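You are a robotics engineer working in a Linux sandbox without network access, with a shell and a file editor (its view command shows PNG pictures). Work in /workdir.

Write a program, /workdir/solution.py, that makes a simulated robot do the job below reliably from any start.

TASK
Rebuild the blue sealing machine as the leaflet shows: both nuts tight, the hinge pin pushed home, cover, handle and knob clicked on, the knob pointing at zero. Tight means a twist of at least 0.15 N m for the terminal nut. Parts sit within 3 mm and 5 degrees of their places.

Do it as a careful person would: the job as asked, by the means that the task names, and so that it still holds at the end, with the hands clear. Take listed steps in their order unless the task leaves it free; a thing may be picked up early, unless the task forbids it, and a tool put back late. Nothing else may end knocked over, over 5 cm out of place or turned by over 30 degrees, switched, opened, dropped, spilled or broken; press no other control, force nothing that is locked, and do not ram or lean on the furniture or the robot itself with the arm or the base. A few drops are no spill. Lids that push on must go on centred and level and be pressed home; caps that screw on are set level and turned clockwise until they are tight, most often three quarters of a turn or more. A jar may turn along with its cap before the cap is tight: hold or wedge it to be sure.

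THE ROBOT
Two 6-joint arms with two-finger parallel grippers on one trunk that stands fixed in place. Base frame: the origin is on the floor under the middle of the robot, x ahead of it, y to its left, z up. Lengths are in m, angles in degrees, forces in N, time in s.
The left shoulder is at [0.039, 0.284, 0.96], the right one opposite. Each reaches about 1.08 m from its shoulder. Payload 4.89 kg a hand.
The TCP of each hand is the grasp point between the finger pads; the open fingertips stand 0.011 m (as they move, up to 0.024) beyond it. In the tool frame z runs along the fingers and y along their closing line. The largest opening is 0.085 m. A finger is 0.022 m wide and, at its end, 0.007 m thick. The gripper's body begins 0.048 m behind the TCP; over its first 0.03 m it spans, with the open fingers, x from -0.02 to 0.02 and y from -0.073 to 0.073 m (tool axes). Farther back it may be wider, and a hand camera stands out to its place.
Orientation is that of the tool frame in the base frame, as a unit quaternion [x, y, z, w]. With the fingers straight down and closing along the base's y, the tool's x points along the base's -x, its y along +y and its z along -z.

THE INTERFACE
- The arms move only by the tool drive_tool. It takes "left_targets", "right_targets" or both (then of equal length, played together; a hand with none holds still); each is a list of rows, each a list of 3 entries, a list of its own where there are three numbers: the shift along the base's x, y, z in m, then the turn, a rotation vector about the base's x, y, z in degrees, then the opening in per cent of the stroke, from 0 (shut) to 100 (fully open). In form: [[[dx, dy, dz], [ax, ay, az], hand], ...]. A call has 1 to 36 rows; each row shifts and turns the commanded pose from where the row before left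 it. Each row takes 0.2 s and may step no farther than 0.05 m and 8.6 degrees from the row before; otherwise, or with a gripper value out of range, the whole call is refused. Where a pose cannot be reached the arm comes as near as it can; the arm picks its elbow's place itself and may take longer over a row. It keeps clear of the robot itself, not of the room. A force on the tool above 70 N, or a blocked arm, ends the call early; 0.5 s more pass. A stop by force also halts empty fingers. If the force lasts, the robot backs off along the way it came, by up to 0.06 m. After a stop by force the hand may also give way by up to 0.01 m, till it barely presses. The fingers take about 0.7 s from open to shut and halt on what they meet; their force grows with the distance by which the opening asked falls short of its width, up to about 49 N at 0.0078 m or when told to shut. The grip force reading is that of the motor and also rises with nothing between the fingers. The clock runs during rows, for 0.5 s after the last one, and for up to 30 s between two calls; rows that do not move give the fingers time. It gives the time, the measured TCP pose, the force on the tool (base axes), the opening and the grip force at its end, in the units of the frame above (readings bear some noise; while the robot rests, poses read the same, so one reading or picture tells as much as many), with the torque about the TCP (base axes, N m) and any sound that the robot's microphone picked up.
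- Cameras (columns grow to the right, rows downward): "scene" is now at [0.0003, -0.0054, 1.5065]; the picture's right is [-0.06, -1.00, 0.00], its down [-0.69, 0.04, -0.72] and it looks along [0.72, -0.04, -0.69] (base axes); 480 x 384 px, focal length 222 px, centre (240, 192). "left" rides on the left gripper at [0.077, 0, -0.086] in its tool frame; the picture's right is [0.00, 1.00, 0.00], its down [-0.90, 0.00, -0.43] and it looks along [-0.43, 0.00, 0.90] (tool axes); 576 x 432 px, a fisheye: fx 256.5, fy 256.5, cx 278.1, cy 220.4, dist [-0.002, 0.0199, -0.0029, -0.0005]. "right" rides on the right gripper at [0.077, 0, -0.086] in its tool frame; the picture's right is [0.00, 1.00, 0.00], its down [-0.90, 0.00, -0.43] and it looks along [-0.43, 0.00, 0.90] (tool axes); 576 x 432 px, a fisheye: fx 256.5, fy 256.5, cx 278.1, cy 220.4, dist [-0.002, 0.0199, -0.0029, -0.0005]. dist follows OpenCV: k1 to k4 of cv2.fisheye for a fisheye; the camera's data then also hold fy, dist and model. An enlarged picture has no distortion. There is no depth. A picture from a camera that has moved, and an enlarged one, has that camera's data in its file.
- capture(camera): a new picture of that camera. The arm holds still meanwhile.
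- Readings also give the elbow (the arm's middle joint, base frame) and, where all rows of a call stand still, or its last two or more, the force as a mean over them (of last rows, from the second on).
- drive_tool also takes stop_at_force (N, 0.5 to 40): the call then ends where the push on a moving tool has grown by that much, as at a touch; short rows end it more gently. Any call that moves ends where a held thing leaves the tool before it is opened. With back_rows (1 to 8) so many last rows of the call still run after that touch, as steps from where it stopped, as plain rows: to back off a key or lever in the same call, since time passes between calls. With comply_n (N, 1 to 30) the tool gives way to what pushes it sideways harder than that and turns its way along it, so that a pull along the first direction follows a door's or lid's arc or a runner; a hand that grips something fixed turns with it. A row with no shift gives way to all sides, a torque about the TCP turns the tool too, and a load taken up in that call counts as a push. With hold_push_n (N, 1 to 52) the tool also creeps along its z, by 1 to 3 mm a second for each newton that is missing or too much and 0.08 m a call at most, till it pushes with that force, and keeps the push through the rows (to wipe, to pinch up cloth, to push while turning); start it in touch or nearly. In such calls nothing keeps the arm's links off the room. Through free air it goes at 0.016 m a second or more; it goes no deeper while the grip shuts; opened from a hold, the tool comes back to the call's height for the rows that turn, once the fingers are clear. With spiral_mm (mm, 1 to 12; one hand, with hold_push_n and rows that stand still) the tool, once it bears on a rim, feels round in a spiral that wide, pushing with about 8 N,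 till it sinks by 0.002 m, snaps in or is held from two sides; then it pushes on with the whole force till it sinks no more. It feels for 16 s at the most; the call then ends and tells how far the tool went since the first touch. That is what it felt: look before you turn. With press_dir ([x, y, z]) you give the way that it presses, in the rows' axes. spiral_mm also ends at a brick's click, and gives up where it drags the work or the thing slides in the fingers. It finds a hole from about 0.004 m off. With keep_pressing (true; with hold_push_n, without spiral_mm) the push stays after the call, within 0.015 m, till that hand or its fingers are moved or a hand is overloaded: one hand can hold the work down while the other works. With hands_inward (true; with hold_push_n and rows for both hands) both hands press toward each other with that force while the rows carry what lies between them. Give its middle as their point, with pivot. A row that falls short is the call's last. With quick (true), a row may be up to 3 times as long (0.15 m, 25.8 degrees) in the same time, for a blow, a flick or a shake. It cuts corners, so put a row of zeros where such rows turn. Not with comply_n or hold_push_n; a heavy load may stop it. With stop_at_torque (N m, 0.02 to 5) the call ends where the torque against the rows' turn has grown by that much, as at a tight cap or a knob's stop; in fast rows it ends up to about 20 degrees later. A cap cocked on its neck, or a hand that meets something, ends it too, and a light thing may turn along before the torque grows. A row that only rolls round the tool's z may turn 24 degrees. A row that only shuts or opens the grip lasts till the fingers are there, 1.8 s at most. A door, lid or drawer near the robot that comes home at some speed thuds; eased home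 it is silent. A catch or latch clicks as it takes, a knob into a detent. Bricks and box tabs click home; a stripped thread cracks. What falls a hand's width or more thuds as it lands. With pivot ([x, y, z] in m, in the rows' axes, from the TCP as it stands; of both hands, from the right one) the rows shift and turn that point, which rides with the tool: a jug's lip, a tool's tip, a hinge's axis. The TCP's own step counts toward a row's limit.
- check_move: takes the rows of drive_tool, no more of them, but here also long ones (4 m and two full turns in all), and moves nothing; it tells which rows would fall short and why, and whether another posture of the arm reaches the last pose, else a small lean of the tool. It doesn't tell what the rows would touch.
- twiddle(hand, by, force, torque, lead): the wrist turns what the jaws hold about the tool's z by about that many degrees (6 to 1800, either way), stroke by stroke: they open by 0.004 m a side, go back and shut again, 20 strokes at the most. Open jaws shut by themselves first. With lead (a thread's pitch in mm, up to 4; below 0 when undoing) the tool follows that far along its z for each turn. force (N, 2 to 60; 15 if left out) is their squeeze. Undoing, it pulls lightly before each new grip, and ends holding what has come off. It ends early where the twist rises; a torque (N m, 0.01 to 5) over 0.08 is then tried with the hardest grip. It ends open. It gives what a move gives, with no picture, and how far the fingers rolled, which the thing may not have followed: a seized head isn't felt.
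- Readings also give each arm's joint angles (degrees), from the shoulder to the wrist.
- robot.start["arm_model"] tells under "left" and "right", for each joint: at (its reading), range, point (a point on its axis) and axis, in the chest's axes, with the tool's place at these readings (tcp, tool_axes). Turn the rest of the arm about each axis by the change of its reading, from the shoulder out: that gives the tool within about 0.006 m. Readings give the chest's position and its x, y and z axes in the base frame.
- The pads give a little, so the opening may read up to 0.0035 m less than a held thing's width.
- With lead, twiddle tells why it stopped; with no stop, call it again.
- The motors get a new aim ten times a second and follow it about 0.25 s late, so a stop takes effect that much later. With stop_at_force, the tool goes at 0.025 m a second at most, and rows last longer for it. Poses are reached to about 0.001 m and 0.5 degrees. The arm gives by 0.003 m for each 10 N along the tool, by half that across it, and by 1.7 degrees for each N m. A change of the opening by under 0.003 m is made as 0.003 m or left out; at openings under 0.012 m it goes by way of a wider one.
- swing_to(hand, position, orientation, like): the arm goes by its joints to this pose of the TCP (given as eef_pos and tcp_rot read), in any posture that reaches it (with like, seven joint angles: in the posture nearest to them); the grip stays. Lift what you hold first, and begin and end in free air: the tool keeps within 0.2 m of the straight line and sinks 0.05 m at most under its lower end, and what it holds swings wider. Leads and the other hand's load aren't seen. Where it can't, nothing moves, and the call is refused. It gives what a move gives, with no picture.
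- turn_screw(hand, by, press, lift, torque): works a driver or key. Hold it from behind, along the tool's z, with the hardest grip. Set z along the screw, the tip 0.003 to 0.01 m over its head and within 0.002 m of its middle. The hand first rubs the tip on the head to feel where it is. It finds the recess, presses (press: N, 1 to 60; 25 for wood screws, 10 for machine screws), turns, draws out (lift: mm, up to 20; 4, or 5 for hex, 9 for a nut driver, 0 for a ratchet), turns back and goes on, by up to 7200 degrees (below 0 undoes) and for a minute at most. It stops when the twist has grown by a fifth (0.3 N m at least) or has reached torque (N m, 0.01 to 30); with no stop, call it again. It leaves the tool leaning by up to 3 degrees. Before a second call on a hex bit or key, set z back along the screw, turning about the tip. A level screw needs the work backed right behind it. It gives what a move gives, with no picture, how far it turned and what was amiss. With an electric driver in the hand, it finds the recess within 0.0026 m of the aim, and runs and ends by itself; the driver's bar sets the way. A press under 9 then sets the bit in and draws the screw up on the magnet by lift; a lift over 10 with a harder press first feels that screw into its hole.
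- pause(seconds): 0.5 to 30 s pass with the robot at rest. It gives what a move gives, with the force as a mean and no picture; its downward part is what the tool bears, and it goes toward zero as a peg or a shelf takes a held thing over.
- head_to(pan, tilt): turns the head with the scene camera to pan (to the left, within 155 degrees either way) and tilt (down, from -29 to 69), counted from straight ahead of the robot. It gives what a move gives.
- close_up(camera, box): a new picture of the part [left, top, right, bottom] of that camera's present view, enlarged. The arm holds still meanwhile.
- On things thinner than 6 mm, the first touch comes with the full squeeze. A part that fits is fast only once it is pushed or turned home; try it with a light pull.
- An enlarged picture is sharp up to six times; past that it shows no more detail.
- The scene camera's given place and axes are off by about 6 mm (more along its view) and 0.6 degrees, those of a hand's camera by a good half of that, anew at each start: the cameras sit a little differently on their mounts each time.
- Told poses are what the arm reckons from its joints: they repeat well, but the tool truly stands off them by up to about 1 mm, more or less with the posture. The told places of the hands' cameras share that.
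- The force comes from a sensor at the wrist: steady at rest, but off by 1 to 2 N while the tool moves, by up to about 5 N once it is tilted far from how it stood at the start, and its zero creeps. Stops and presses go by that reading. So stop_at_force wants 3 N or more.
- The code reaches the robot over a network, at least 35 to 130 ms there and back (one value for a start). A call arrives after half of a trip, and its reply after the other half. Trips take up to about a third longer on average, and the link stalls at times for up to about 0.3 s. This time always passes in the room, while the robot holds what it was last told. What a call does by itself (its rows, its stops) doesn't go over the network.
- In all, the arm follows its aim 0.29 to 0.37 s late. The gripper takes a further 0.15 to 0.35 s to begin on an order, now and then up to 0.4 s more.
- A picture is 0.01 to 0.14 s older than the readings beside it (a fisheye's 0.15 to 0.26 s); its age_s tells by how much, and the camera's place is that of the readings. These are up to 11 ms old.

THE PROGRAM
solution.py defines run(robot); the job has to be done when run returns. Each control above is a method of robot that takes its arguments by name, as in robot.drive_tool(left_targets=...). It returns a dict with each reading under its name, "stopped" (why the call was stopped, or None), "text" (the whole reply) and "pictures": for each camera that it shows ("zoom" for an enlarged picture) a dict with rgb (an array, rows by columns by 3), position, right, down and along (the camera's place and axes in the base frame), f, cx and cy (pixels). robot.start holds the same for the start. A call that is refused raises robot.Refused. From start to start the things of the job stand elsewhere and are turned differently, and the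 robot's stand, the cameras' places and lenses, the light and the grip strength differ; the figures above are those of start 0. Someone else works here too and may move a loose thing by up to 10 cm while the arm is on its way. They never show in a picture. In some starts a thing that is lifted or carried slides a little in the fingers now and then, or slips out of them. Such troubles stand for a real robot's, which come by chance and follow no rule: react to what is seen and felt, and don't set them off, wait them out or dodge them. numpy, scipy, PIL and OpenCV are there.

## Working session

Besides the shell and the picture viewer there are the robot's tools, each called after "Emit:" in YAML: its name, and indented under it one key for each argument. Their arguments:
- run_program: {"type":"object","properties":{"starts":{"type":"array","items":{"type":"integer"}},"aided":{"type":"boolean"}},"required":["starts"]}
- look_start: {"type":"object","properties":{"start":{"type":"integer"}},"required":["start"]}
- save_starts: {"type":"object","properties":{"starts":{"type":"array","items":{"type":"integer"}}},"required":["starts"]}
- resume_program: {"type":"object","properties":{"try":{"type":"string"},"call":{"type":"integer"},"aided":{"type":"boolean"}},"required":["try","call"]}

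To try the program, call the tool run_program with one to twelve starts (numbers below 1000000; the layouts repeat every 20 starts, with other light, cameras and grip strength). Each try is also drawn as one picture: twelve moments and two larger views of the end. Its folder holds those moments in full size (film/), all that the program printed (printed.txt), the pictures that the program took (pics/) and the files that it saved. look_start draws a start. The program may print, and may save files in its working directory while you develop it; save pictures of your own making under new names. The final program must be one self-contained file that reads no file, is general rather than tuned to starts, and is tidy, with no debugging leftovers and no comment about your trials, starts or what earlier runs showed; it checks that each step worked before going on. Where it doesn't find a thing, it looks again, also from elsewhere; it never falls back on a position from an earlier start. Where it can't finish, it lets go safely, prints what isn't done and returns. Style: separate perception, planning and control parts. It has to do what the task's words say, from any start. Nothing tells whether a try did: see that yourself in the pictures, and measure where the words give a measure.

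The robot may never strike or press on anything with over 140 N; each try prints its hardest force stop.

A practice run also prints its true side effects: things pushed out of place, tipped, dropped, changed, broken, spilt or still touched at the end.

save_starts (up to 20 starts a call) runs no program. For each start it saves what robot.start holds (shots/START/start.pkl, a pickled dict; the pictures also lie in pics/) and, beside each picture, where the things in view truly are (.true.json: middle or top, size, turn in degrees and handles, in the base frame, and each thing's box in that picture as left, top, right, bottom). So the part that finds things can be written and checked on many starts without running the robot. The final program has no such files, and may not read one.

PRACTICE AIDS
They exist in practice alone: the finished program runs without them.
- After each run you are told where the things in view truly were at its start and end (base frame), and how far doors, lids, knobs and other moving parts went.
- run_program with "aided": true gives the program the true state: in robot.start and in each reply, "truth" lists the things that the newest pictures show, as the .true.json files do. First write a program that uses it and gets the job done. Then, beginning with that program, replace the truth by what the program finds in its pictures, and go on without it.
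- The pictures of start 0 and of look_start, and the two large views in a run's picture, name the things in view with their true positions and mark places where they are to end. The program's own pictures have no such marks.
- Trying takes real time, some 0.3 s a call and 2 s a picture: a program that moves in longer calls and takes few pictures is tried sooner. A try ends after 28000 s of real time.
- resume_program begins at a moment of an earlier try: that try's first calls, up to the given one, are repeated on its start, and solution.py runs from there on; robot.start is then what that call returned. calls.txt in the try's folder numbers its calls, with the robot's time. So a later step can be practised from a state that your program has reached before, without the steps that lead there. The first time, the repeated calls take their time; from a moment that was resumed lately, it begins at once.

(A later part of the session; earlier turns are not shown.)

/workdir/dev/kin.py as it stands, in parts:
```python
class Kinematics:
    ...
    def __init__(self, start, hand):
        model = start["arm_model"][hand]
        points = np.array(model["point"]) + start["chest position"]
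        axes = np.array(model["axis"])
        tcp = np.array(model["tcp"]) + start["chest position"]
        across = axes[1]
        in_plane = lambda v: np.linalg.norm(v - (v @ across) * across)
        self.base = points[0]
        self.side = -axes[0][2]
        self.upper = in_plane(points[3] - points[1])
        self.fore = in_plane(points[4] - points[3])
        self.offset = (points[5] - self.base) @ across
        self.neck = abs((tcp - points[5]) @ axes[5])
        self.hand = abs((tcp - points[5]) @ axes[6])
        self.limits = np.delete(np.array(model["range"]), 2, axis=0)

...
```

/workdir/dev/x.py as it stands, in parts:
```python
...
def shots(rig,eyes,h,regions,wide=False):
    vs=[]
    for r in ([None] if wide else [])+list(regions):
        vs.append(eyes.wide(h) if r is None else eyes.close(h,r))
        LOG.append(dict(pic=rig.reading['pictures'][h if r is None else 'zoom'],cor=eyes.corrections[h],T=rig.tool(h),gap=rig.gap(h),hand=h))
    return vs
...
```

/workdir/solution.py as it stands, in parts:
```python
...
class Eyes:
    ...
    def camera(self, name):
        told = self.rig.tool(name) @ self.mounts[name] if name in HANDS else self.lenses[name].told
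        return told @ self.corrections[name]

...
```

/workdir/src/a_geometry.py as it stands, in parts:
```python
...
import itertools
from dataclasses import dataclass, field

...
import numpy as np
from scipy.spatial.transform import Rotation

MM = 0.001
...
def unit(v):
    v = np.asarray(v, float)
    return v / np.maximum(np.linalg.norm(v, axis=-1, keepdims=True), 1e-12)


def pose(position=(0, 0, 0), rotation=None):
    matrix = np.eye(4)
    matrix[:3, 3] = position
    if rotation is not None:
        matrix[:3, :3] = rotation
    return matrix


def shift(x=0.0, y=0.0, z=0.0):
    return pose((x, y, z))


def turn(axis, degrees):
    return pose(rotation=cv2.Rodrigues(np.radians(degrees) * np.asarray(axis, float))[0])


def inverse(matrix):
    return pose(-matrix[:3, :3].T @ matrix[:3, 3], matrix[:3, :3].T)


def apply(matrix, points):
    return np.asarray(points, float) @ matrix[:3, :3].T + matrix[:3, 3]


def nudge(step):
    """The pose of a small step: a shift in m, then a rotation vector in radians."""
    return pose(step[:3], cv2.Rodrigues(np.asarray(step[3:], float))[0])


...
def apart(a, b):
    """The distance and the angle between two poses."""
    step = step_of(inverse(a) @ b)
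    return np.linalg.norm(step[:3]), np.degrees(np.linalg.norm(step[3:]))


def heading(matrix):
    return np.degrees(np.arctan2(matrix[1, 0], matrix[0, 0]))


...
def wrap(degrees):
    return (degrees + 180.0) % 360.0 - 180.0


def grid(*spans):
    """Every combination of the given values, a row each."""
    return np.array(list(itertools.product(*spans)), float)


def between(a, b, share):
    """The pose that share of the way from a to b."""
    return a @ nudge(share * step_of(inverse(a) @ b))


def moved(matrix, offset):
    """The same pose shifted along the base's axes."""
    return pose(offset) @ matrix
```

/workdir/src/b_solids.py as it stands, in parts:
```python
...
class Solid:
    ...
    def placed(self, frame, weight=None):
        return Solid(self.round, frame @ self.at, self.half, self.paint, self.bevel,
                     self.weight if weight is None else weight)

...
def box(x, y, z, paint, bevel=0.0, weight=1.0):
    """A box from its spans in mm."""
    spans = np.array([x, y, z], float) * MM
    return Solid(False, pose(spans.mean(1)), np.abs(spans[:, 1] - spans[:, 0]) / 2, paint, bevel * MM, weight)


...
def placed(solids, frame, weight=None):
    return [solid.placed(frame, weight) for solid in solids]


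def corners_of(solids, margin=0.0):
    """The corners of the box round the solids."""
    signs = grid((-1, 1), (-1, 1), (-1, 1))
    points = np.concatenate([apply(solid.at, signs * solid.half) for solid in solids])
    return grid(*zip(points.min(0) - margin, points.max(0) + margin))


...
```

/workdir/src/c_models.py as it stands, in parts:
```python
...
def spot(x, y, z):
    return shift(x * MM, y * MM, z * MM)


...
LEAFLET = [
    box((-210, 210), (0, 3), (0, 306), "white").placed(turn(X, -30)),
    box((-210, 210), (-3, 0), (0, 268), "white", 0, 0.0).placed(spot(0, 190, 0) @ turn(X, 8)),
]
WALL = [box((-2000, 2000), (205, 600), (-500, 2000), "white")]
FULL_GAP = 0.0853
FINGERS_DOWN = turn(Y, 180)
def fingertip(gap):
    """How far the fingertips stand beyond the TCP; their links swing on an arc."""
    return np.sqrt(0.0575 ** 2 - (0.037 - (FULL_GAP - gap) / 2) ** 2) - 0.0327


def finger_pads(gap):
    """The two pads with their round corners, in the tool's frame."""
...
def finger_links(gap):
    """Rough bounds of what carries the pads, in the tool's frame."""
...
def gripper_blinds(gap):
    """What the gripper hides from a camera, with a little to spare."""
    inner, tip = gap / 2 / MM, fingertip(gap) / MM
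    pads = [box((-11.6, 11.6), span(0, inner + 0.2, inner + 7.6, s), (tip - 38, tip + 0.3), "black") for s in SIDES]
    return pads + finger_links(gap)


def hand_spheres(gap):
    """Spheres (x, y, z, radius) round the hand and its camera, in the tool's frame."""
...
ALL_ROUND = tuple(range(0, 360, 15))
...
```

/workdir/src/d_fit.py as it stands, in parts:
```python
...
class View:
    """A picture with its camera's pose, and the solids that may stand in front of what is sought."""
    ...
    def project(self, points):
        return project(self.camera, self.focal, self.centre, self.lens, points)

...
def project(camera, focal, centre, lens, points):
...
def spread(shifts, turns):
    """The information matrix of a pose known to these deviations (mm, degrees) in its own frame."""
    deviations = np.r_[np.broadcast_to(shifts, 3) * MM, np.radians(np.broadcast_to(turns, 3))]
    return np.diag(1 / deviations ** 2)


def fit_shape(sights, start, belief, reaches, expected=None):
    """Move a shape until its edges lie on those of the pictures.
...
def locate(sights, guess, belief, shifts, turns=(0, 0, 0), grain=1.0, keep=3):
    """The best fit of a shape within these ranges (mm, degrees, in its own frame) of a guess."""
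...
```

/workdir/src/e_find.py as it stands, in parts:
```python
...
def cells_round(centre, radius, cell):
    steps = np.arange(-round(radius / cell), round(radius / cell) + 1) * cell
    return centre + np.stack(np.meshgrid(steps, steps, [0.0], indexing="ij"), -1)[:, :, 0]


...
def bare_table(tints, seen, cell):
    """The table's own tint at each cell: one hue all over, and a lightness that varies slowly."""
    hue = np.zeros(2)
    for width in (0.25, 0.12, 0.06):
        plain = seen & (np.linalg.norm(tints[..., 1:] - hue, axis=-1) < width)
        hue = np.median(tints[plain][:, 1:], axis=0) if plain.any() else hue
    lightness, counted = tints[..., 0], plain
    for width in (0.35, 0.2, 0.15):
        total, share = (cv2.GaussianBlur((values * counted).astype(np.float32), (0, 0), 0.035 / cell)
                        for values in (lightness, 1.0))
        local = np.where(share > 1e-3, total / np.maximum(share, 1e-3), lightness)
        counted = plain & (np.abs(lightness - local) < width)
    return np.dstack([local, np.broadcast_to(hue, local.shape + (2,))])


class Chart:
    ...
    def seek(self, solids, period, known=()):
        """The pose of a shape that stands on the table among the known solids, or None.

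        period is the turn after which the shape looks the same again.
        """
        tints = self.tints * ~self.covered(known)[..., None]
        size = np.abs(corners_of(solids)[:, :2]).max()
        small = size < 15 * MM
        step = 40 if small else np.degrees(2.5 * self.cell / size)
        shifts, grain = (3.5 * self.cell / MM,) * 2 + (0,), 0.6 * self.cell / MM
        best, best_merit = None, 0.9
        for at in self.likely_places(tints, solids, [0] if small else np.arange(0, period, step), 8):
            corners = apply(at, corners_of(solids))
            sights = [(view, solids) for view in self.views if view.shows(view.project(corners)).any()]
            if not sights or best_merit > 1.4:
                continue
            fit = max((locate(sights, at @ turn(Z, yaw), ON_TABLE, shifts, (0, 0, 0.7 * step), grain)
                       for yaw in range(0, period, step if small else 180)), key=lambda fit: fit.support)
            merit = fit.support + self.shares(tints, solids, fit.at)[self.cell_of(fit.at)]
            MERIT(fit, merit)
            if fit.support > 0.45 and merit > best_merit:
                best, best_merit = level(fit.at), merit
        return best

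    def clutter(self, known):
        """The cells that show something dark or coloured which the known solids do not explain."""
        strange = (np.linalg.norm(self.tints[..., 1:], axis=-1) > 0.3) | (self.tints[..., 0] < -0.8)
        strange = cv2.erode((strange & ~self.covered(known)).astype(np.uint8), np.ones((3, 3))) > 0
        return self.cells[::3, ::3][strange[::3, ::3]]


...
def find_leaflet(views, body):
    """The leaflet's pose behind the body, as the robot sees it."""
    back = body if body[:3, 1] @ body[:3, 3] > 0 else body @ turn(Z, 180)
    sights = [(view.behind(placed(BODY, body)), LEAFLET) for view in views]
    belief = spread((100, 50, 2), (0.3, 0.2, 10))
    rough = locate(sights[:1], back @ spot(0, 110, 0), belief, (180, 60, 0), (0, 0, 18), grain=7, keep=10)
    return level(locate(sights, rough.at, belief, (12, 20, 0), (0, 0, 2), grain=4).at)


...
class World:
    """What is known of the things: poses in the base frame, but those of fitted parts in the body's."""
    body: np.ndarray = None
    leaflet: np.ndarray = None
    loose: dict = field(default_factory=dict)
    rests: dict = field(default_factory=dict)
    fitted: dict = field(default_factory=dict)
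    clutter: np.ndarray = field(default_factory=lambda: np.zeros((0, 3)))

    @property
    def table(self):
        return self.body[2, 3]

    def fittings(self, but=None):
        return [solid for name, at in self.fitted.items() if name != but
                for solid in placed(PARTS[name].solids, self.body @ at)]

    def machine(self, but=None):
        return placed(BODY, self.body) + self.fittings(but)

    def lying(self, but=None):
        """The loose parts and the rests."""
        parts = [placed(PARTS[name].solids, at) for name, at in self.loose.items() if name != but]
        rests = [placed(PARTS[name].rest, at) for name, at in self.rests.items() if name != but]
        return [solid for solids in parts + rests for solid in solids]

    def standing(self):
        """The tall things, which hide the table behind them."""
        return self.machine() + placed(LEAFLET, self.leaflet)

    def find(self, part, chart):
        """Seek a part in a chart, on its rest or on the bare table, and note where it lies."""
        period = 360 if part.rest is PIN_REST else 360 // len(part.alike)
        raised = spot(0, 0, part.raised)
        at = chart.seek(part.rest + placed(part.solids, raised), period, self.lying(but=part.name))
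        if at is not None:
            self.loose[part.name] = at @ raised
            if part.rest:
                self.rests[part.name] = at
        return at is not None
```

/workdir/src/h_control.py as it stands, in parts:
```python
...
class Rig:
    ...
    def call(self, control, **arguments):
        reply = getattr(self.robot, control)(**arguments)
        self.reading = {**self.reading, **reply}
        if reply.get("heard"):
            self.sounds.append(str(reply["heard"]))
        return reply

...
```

```bash
cd /workdir && python3 - <<'E'
s=open('src/e_find.py').read()
s=s.replace("belief, (12, 20, 0), (0, 0, 2), grain=4).at)","belief, (60, 30, 0), (0, 0, 4), grain=4, keep=6).at)")
s=s.replace("best, best_merit = None, 0.9","best, best_merit = None, 1.1")
s=s.replace('''    for width in (0.35, 0.2, 0.15):''','''    for width in (0.4, 0.3, 0.5):''')
s=s.replace('''    return np.dstack([local, np''','''    filled = np.clip(40 * np.where(counted, lightness, local), 0, 255).round().astype(np.uint8)
    local = cv2.medianBlur(filled, 2 * int(0.035 / cell) + 1) / 40
    return np.dstack([local, np''')
open('src/e_find.py','w').write(s)
E
export OMP_NUM_THREADS=1 OPENBLAS_NUM_THREADS=1; (python3 dev/t13.py 0 1 2 3 4 & python3 dev/t13.py 5 6 7 8 9; wait) | sed 's/| arm.*| bar/| bar/; s/| cove.*| hand/| hand/'
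cat > src/f_eyes.py <<'E'
# ======================================================================
# Perception: the cameras
# ======================================================================

class Eyes:
    """Takes pictures, and knows how the cameras truly sit on their mounts."""

    def __init__(self, rig):
        self.rig = rig
        self.lenses = {name: View(picture) for name, picture in rig.reading["pictures"].items()}
        self.corrections = {name: pose() for name in self.lenses}
        self.mounts = {hand: inverse(rig.tool(hand)) @ self.lenses[hand].told for hand in HANDS}

    def pixels(self, name, points):
        """Where points lie in a camera's present view."""
        lens = self.lenses[name]
        told = self.rig.tool(name) @ self.mounts[name] if name in HANDS else lens.told
        return project(told @ self.corrections[name], lens.focal, lens.centre, lens.lens, points)

    def view(self, name, picture):
        blinds = placed(gripper_blinds(self.rig.gap(name)), self.rig.tool(name)) if name in HANDS else []
        return View(picture, self.corrections[name], blinds)

    def wide(self, name):
        """A whole picture of a camera."""
        picture = self.rig.call("capture", camera=name)["pictures"][name]
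        self.lenses[name] = View(picture)
        return self.view(name, picture)

    def enlarged(self, name, low, high):
        """An enlarged picture of the view between two pixels, as far as the view goes."""
        size = self.lenses[name].size
        low, high = np.clip(low, 0, size), np.clip(high, 0, size)
        half = np.maximum((high - low) / 2, size[1] / 12)
        middle = np.clip((low + high) / 2, half, size - half)
        corners = [int(round(value)) for value in np.r_[middle - half, middle + half]]
        return self.view(name, self.rig.call("close_up", camera=name, box=corners)["pictures"]["zoom"])

    def close(self, name, points):
        """An enlarged picture that takes in the points."""
        pixels = self.pixels(name, points)
        return self.enlarged(name, pixels.min(0), pixels.max(0))

    def tiles(self, centre, radius):
        """Enlarged pictures from the head that cover the table round a point."""
        pixels = self.pixels("scene", [centre + apply(turn(Z, yaw), radius * X) for yaw in ALL_ROUND])
        low, high = (np.clip(corner, 0, self.lenses["scene"].size) for corner in (pixels.min(0), pixels.max(0)))
        step = (high - low) / (3, 2)
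        return [self.enlarged("scene", low + step * (tile - 0.04), low + step * (tile + 1.04))
                for tile in grid(range(3), range(2))]

    def finger_sight(self, hand):
        """A picture of a hand's own pads, and their gap."""
        gap = self.rig.gap(hand)
        return self.close(hand, apply(self.rig.tool(hand), corners_of(finger_pads(gap), 12 * MM))), gap

    def calibrate(self, hand, shots):
        """Find from pictures of the pads where the hand's camera sits. Tells whether that worked."""
        tool = self.rig.tool(hand)

        def sights(at):
            return [(view.behind(placed(finger_links(gap), at)), finger_pads(gap)) for view, gap in shots]

        rough = locate(sights(tool), tool, spread(5, 0.6), (11, 11, 11), grain=1.2, keep=5)
        fit = fit_shape(sights(rough.at), rough.at, spread(5, 0.6), (0.8, 0.4, 0.3), tool)
        if fit.support > 0.72:
            self.correct(hand, shots[-1][0], fit.at, tool)
        return fit.support > 0.72

    def correct(self, name, view, seen, known):
        """Move a camera on its mount, so that a thing which it saw at one pose lies at the known one."""
        self.corrections[name] = inverse(view.told) @ known @ inverse(seen) @ view.camera


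E
cat > src/g_plan.py <<'E'
# ======================================================================
# Planning: what the arms reach, how a part is held, and the ways between
# ======================================================================

PARKED = {"left": shift(0.34, 0.38, 1.10) @ FINGERS_DOWN, "right": shift(0.34, -0.38, 1.10) @ FINGERS_DOWN}
LEANS = (0, -10, 10, -20, 20, -30, 30, -40, 40)
SPARE_GAP = 16 * MM
LIFT = 40 * MM
HOVER = 10 * MM


def other(hand):
    return HANDS[1 - HANDS.index(hand)]


class Kinematics:
    """Closed-form postures of one arm, with the elbow up and the wrist as at the start."""

    def __init__(self, start, hand):
        model = start["arm_model"][hand]
        points, axes = np.array(model["point"]) + start["chest position"], np.array(model["axis"])
        to_tcp = np.array(model["tcp"]) + start["chest position"] - points[5]
        self.base, self.side = points[0], -axes[0][2]
        self.upper, self.fore = (np.linalg.norm(np.cross(points[b] - points[a], axes[1])) for a, b in ((1, 3), (3, 4)))
        self.offset = (points[5] - self.base) @ axes[1]
        self.neck, self.hand = abs(to_tcp @ axes[5]), abs(to_tcp @ axes[6])
        self.limits = np.delete(np.array(model["range"]), 2, axis=0)

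    def solve(self, tools):
        """The joint angles for tool poses (nan beyond reach), and points along the wrist and the forearm."""
        along = tools[:, :3, 2]
        wrist = tools[:, :3, 3] - self.hand * along - self.base
        radius = np.maximum(np.hypot(wrist[:, 0], wrist[:, 1]), 0.2)
        pan = np.arctan2(wrist[:, 1], wrist[:, 0]) - np.arcsin(self.offset / radius)
        ahead = np.c_[np.cos(pan), np.sin(pan), 0 * pan]
        across = np.cross(Z, ahead)
        neck = unit(np.cross(along, across))
        end = wrist - self.neck * neck
        out, up = (end * ahead).sum(1), end[:, 2]
        cosine = (out ** 2 + up ** 2 - self.upper ** 2 - self.fore ** 2) / (2 * self.upper * self.fore)
        elbow = np.arccos(np.where(np.abs(cosine) < 1, cosine, np.nan))
        lift = np.arctan2(out, up) - np.arctan2(self.fore * np.sin(elbow), self.upper + self.fore * cosine)
        pitch = lift + elbow + np.pi / 2 - np.arctan2((neck * ahead).sum(1), neck[:, 2])
        swing = np.arccos(-self.side * (along * across).sum(1))
        roll = self.side * np.arctan2(-(tools[:, :3, 1] * neck).sum(1), -(tools[:, :3, 0] * neck).sum(1))
        middle = self.upper * (np.sin(lift)[:, None] * ahead + np.cos(lift)[:, None] * Z)
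        bend = end - self.offset * across
        links = np.stack([wrist, end, bend, 0.75 * bend + 0.25 * middle, (bend + middle) / 2], 1) + self.base
        return np.degrees(np.c_[-self.side * pan, lift, elbow, pitch, swing, roll]), np.nan_to_num(links)

    def strain(self, angles):
        """How poor postures are: stretched or near a joint's end. It is infinite for those not to be taken."""
        room = np.minimum(angles - self.limits[:, 0], self.limits[:, 1] - angles).min(1)
        elbow = angles[:, 2]
        cost = (np.maximum(50 - elbow, 0) / 16) ** 2 + (np.maximum(25 - room, 0) / 15) ** 2
        return np.where((room > 5) & (elbow > 15) & (elbow < 150), cost, np.inf)


def clearance(centres, radii, solids):
    """For each set of spheres, the least gap to the solids, counted up to 5 cm."""
    gaps = np.full(centres.shape[:2], 0.05)
    for solid in solids:
        near = np.linalg.norm(centres - solid.at[:3, 3], axis=-1) < np.linalg.norm(solid.half) + radii + 0.05
        if near.any():
            gaps[near] = np.minimum(gaps[near], solid.distance(centres[near]) - np.broadcast_to(radii, near.shape)[near])
    return gaps.min(1)


def spheres_at(tools, spheres):
    return spheres[:, :3] @ tools[:, :3, :3].transpose(0, 2, 1) + tools[:, None, :3, 3]


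def lowered(solids):
    """Spheres of no size along the edges of the box round the solids."""
    corners = corners_of(solids)
    low, high = corners.min(0), corners.max(0)
    points = grid(*(np.linspace(a, b, int((b - a) / (15 * MM)) + 2) for a, b in zip(low, high)))
    return np.c_[points, np.zeros(len(points))]


@dataclass
class Hold:
    """A hand on a part. anchor lies between the pads, upright; it and the tool's pose are in the part's frame."""
    hand: str
    width: float
    anchor: np.ndarray
    tool: np.ndarray
    cost: float

    @classmethod
    def of(cls, hand, grip, yaw, place, lean):
        corner = 5.3
        height = grip.floor + corner + 5.7 * abs(np.sin(np.radians(lean)))
        anchor = spot(*place, height) @ turn(Z, yaw)
        tool = anchor @ FINGERS_DOWN @ turn(Y, lean) @ shift(z=corner * MM - fingertip(grip.width * MM))
        cost = grip.cost + (lean / 20) ** 2 + np.linalg.norm(np.subtract(place, grip.spots[0])) / 30
        return cls(hand, grip.width * MM, anchor, tool, cost)

    @property
    def open_gap(self):
        return min(self.width + SPARE_GAP, FULL_GAP)


@dataclass
class Transfer:
    """A part taken with a hold from its pose, and brought to a pose on the table or, with none, to its seat."""
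    hold: Hold
    source: np.ndarray
    alike: np.ndarray
    stage: np.ndarray = None


class Planner:
    """Chooses holds and ways that the arms can take without meeting anything."""

    def __init__(self, start, world):
        self.world = world
        self.arms = {hand: Kinematics(start, hand) for hand in HANDS}

    def surroundings(self, hand):
        """The solids that no task brings the hand near to."""
        idle = box((-120, 120), (-120, 120), (-330, 20), "black").placed(PARKED[other(hand)])
        return [idle] + ([] if self.world.leaflet is None else placed(LEAFLET + WALL, self.world.leaflet))

    def costs(self, hand, tools, gap, but=None, care=1.0):
        """How poor each tool pose is; infinite where it is beyond reach or the hand would meet something."""
        world, arm = self.world, self.arms[hand]
        angles, links = arm.solve(tools)
        costs = arm.strain(angles)
        good = np.flatnonzero(np.isfinite(costs))
        spheres = hand_spheres(gap)
        centres, radii, afar = spheres_at(tools[good], spheres), spheres[:, 3], self.surroundings(hand)
        free = ((clearance(centres, radii, world.machine(but)) > 0)
                & (clearance(centres, radii, world.lying(but)) > 4 * MM * care)
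                & (clearance(centres, radii, afar) > 12 * MM * care)
                & (clearance(links[good], 0.06, afar) > 20 * MM * care)
                & ((centres[..., 2] - radii).min(1) > world.table))
        costs[good] = np.where(free, costs[good] + self.risk(centres, radii), np.inf)
        return costs

    def risk(self, centres, radii):
        """The cost of coming near things that are not modelled: clutter, and whatever stands in line with the leaflet."""
        face = self.world.leaflet @ LEAFLET[0].at
        behind = np.maximum(((centres - face[:3, 3]) @ face[:3, 1] + radii).max(1), 0)
        low = centres[..., 2] - radii < self.world.table + 55 * MM
        near = np.zeros(low.shape, bool)
        if len(self.world.clutter):
            near[low] = cKDTree(self.world.clutter[:, :2]).query(centres[low][:, :2])[0] < (low * radii)[low] + 6 * MM
        return behind / (60 * MM) + 2.0 * near.any(1)

    @staticmethod
    def holds(part, hand):
        return [Hold.of(hand, grip, yaw, place, lean) for grip in part.grips for yaw in grip.yaws
                for place in grip.spots for lean in LEANS if abs(lean) <= grip.lean]

    def rate(self, part, holds, stations, care):
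        """For each hold of one hand: its least cost for the part to pass these poses, and the turn that gives it."""
        costs = np.zeros((len(holds), len(part.alike)))
        for width in {hold.width for hold in holds}:
            rows = [row for row, hold in enumerate(holds) if hold.width == width]
            tools = np.array([[alike @ holds[row].tool for alike in part.alike] for row in rows]).reshape(-1, 4, 4)
            worst = np.zeros(len(tools))
            for at, spare in stations:
                live = np.isfinite(worst)
                gap = min(width + spare, FULL_GAP)
                worst[live] = np.maximum(worst[live], self.costs(holds[0].hand, at @ tools[live], gap, part.name, care))
            costs[rows] = worst.reshape(len(rows), -1)
        costs += [0 if alike[2, 2] > 0.999 else 0.05 * apart(pose(), alike)[1] for alike in part.alike]
        return costs.min(1), costs.argmin(1)

    def on_table(self, part, holds, at, care):
        return self.rate(part, holds, [(moved(at, rise * Z), SPARE_GAP) for rise in (0, LIFT / 2, LIFT)], care)

    def at_seat(self, part, holds, care):
        seat = self.world.body @ part.seat
        stations = [(seat, SPARE_GAP / 2), (moved(seat, LIFT * Z), SPARE_GAP)]
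        stations += [(self.poised(part, seat, back), 0) for back in (0, part.depth * MM / 2, part.depth * MM + HOVER)]
        return self.rate(part, holds, stations, care)

    def poised(self, part, seat, back):
        """The part's pose on its way in, so far before the way's end."""
        return moved(seat @ part.poise, -back * (seat[:3, :3] @ part.way))

    def transfer(self, part, shunned=()):
        """The best next move for a loose part: to its seat, or to a place on the table from which that can be done."""
        source = self.world.loose[part.name]
        for care in (1.0, 0.25):
            options, ratings = [], {}
            for hand in HANDS:
                holds = self.holds(part, hand)
                own = np.array([hold.cost + 3 * sum(hold.hand == bad.hand and np.allclose(hold.anchor, bad.anchor)
                                                    for bad in shunned) for hold in holds])
                (taking, first), (fitting, last) = self.on_table(part, holds, source, care), self.at_seat(part, holds, care)
                ratings[hand] = holds, own + taking, first, own + fitting
                best = np.argmin(own + taking + fitting)
                options.append(((own + taking + fitting)[best],
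                                Transfer(holds[best], source @ part.alike[first[best]], part.alike[last[best]])))
            if min(cost for cost, _ in options) > 9 and not part.rest:
                options += self.stagings(part, source, ratings, care)
            cost, plan = min(options, key=lambda option: option[0])
            if np.isfinite(cost):
                return plan
        return None

    def stagings(self, part, source, ratings, care):
        """Moves of a part to free places on the table, each with the cost of both legs."""
        options = []
        yaws = [0] if len(part.alike) > 2 else range(0, 360 // len(part.alike), 30)
        for stage in [pose(place) @ turn(Z, yaw) for place in self.free_places(part) for yaw in yaws]:
            if clearance(spheres_at(stage[None], lowered(part.solids)), 0.0, self.others(part))[0] < 15 * MM:
                continue
            there = {hand: self.on_table(part, ratings[hand][0], stage, care) for hand in HANDS}
            onward = min((there[hand][0] + ratings[hand][3]).min() for hand in HANDS)
            for hand, (holds, taking, first, _) in ratings.items():
                best = np.argmin(taking + there[hand][0])
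                plan = Transfer(holds[best], source @ part.alike[first[best]], part.alike[there[hand][1][best]], stage)
                options.append((4 + taking[best] + there[hand][0][best] + onward, plan))
        return options

    def others(self, part):
        return self.world.standing() + self.world.lying(but=part.name)

    def free_places(self, part, count=4):
        """Bare places that are on the table for certain, as they lie between things that were found on it."""
        world = self.world
        rim = cv2.convexHull(np.array(world.trodden, np.float32)[:, :2])
        points = cells_round(world.body[:3, 3], 0.45, 15 * MM).reshape(-1, 3)
        points = points[[cv2.pointPolygonTest(rim, (float(x), float(y)), False) > 0 for x, y, _ in points]]
        room = clearance(points[:, None] + 8 * MM * Z, 0.0, self.others(part))
        if len(world.clutter):
            room = np.minimum(room, cKDTree(world.clutter[:, :2]).query(points[:, :2])[0])
        stretch = np.max([np.linalg.norm(points - arm.base, axis=1) for arm in self.arms.values()], axis=0)
        places = []
        for point in points[np.argsort(stretch - 8 * room)]:
            if len(places) < count and all(np.linalg.norm(point - place) > 50 * MM for place in places):
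                places.append(point)
        return places

    def stroke(self, nut):
        """The hold for tightening a nut that sits on its stud, and the widest turn that it can make."""
        seat, step, options = self.world.body @ nut.seat, 15, []
        for hold in (hold for hand in HANDS for hold in self.holds(nut, hand)):
            tools = np.array([seat @ turn(Z, -yaw) @ hold.tool for yaw in ALL_ROUND])
            costs = np.maximum(self.costs(hold.hand, tools, hold.width + SPARE_GAP / 2, nut.name),
                               self.costs(hold.hand, moved(tools, LIFT * Z), hold.open_gap, nut.name))
            rolls = self.arms[hold.hand].solve(tools)[0][:, 5]
            for first, count in itertools.product(range(len(tools)), range(3, 9)):
                run = (first + np.arange(count + 1)) % len(tools)
                if np.abs(np.diff(rolls[run])).max() < 90:
                    options.append((hold.cost + costs[run].max() + 16 / count, first, count, hold))
        cost, first, count, hold = min(options, key=lambda option: option[0], default=(np.inf, 0, 0, None))
        start = turn(Z, -first * step)
        return (replace(hold, anchor=start @ hold.anchor, tool=start @ hold.tool), count * step) if cost < np.inf else None

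    def best_pose(self, tools, gap, hands=HANDS):
        """The hand and the tool pose that are best among these, or None."""
        costs = np.array([self.costs(hand, np.array(tools), gap) + (np.degrees(np.arccos(
            np.clip([-tool[2, 2] for tool in tools], -1, 1))) / 20) ** 2 for hand in hands])
        hand, tool = np.unravel_index(costs.argmin(), costs.shape)
        return (hands[hand], tools[tool]) if np.isfinite(costs.min()) else None

    def overlook(self, point, heights):
        """A hand and a pose from which its camera looks down on a point."""
        tools = [pose(point + height * Z) @ turn(Z, yaw) @ FINGERS_DOWN @ turn(Y, lean) @ shift(x=-0.05)
                 for height in heights for yaw in range(0, 360, 30) for lean in (0, -15, 15, 30)]
        return self.best_pose(tools, FULL_GAP)

    def route(self, hand, start, goal, gap, load=(), but=None):
        """Poses from start to goal: up, across and down again, as low as there is room. load is what the tool holds."""
        world, arm = self.world, self.arms[hand]
        spheres = np.concatenate([hand_spheres(gap)] + ([lowered(load)] if load else []))
        solids = self.surroundings(hand) + (world.machine(but) + world.lying(but) if world.leaflet is not None else [])
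        floor = world.table if world.body is not None else 0.0
        for margin, height, inward, extra in itertools.product(
                (15 * MM, 5 * MM), np.arange(0.05, 0.4, 0.025), (0, 0.1, 0.2), (0, -360, 360)):
            first, last = (moved(at, max(floor + height - at[2, 3], 0) * Z) for at in (start, goal))
            across = swung(first, last, inward, extra)
            if across is None:
                continue
            tools = np.array(straight(start, first) + across + straight(last, goal))
            angles, links = arm.solve(tools)
            room = np.minimum(angles - arm.limits[:, 0], arm.limits[:, 1] - angles)
            if not (room.min() > 1 and angles[:, 2].min() > 8 and np.abs(np.diff(angles, axis=0)).max() < 40):
                continue
            centres = spheres_at(np.array([first] + across), spheres)
            if (min(clearance(centres, spheres[:, 3], solids).min(), clearance(links, 0.06, solids).min()) > margin
                    and (centres[..., 2] - spheres[:, 3]).min() > floor + 2 * margin):
                return straight(start, first, 30 * MM) + [first] + across[2::3] + [last] + straight(last, goal, 30 * MM)
        return None


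def straight(start, goal, stride=12 * MM):
    """The poses along a straight move, without its start."""
    distance, angle = apart(start, goal)
    count = int(max(distance / stride, angle / 8)) + 1
    return [between(start, goal, (k + 1) / count) for k in range(count)]


def swung(start, goal, inward, extra):
    """Fine poses from start to goal, bowed toward the robot by inward, with extra degrees of turn; None if too long."""
    tilts, yaws = [], []
    for at in (start, goal):
        axis = np.cross(-Z, at[:3, 2])
        tilts.append(unit(axis) * np.arctan2(np.linalg.norm(axis), -at[2, 2]))
        yaws.append(heading(nudge(np.r_[0, 0, 0, -tilts[-1]]) @ at @ FINGERS_DOWN))
    spin, line = wrap(yaws[1] - yaws[0]) + extra, goal[:3, 3] - start[:3, 3]
    if abs(spin) > 360:
        return None
    bow = -inward * unit((start[:3, 3] + line / 2) * (X + Y))
    turning = abs(spin) + np.degrees(np.linalg.norm(tilts[1] - tilts[0]))
    count = 3 * (int(max((np.linalg.norm(line) + 4 * inward) / (40 * MM), turning / 8)) + 1)
    return [nudge(np.r_[start[:3, 3] + share * line + 4 * share * (1 - share) * bow, tilts[0] + share * (tilts[1] - tilts[0])])
            @ turn(Z, yaws[0] + share * spin) @ FINGERS_DOWN for share in np.arange(1, count + 1) / count]


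E
sed -i 's/^from dataclasses import dataclass, field/from dataclasses import dataclass, field, replace/; s/^from scipy.spatial.transform/from scipy.spatial import cKDTree\nfrom scipy.spatial.transform/' src/a_geometry.py
python3 - <<'E'
s=open('/workdir/src/e_find.py').read()
s=s.replace('''    clutter: np.ndarray = field(default_factory=lambda: np.zeros((0, 3)))
''','''    clutter: np.ndarray = field(default_factory=lambda: np.zeros((0, 3)))
    trodden: list = field(default_factory=list)
''')
s=s.replace('''            self.loose[part.name] = at @ raised
''','''            self.loose[part.name] = at @ raised
            self.trodden.append(at[:3, 3])
''')
open('/workdir/src/e_find.py','w').write(s)
E
```

```text
5 body 0.81 [  1.   7. -13.] -0 | bar 1 0 13/9 | hand 1 -1 18 | pin 1 -1 16 | knob 1 -7 16 | firs 1 0 18 | seco 1 0 18 t 6 13
0 body 0.82 [  5. -12.   3.] -1 | bar 3 -1 17 | hand 6 0 17 | pin 2 -1 16 | knob 4 -0 17 | firs 4 0 17 | seco 7 0 17 t 6 13
1 body 0.80 [ -7.   3. -10.] 1 | bar 629 85 12/10 | hand 3 0 17 | pin 1 -0 16 | knob 0 4 17 | firs 0 0 17 | seco 0 0 18 t 7 14
6 body 0.81 [ 0. -1.  0.] -1 leaf [ 5. -1.] -1 | bar 1 0 17 | hand 1 1 16 | pin 3 -1 14 | knob 2 -27 14/6 | firs 1 0 18 | seco 1 0 18 t 3 18
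7 body 0.82 [-7. -1. -7.] -0 | bar 2 -1 19 | hand 2 -1 18 | pin 2 -1 15 | knob 5 10 16 | firs 2 0 17 | seco 2 0 18 t 6 12
8 body 0.82 [ 6.  3. -6.] 0 leaf [ 4. -0.] -1 | bar 1 -0 18 | hand 2 -0 17 | pin 2 -0 16 | knob 1 -29 16 | firs 1 0 18 | seco 1 0 18 t 6 11
9 body 0.79 [ 3.  5. -2.] 1 leaf [1. 2.] 1 | bar 4 0 18 | hand 6 2 17 | pin 4 0 13/5 | knob 3 -10 17 | firs 4 0 18 | seco 4 0 18 t 5 13Traceback (most recent call last):
  File "/workdir/dev/t13.py", line 11, in <module>
    B=fit_body(vs[:1],B)
  File "e_find", line 137, in fit_body
  File "e_find", line 137, in <genexpr>
ValueError: matmul: Input operand 0 does not have enough dimensions (has 0, gufunc core with signature (n?,k),(k,m?)->(n?,m?) requires 1)
```

```bash
cd /workdir && wc -l src/*.py dev/*.py && cat build.sh
```

```text
    91 src/a_geometry.py
   164 src/b_solids.py
   219 src/c_models.py
   211 src/d_fit.py
   195 src/e_find.py
    74 src/f_eyes.py
   315 src/g_plan.py
   102 src/h_control.py
    72 dev/common.py
    11 dev/e1.py
    22 dev/e10.py
    15 dev/e11.py
     9 dev/e12.py
    16 dev/e13.py
    30 dev/e14.py
    28 dev/e2.py
    22 dev/e3.py
    31 dev/e4.py
    35 dev/e5.py
    22 dev/e6.py
    28 dev/e7.py
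    13 dev/e8.py
    26 dev/e9.py
    40 dev/kin.py
    15 dev/mont.py
    20 dev/t0.py
    19 dev/t1.py
    28 dev/t10.py
    38 dev/t11.py
    51 dev/t12.py
    28 dev/t13.py
    24 dev/t2.py
    38 dev/t3.py
    11 dev/t4.py
    44 dev/t5.py
    31 dev/t6.py
    23 dev/t7.py
    16 dev/t8.py
    21 dev/t9.py
   108 dev/x.py
    41 dev/xlib.py
  2347 total
#!/bin/bash
cd /workdir; cat src/*.py "$@" > solution.py
```

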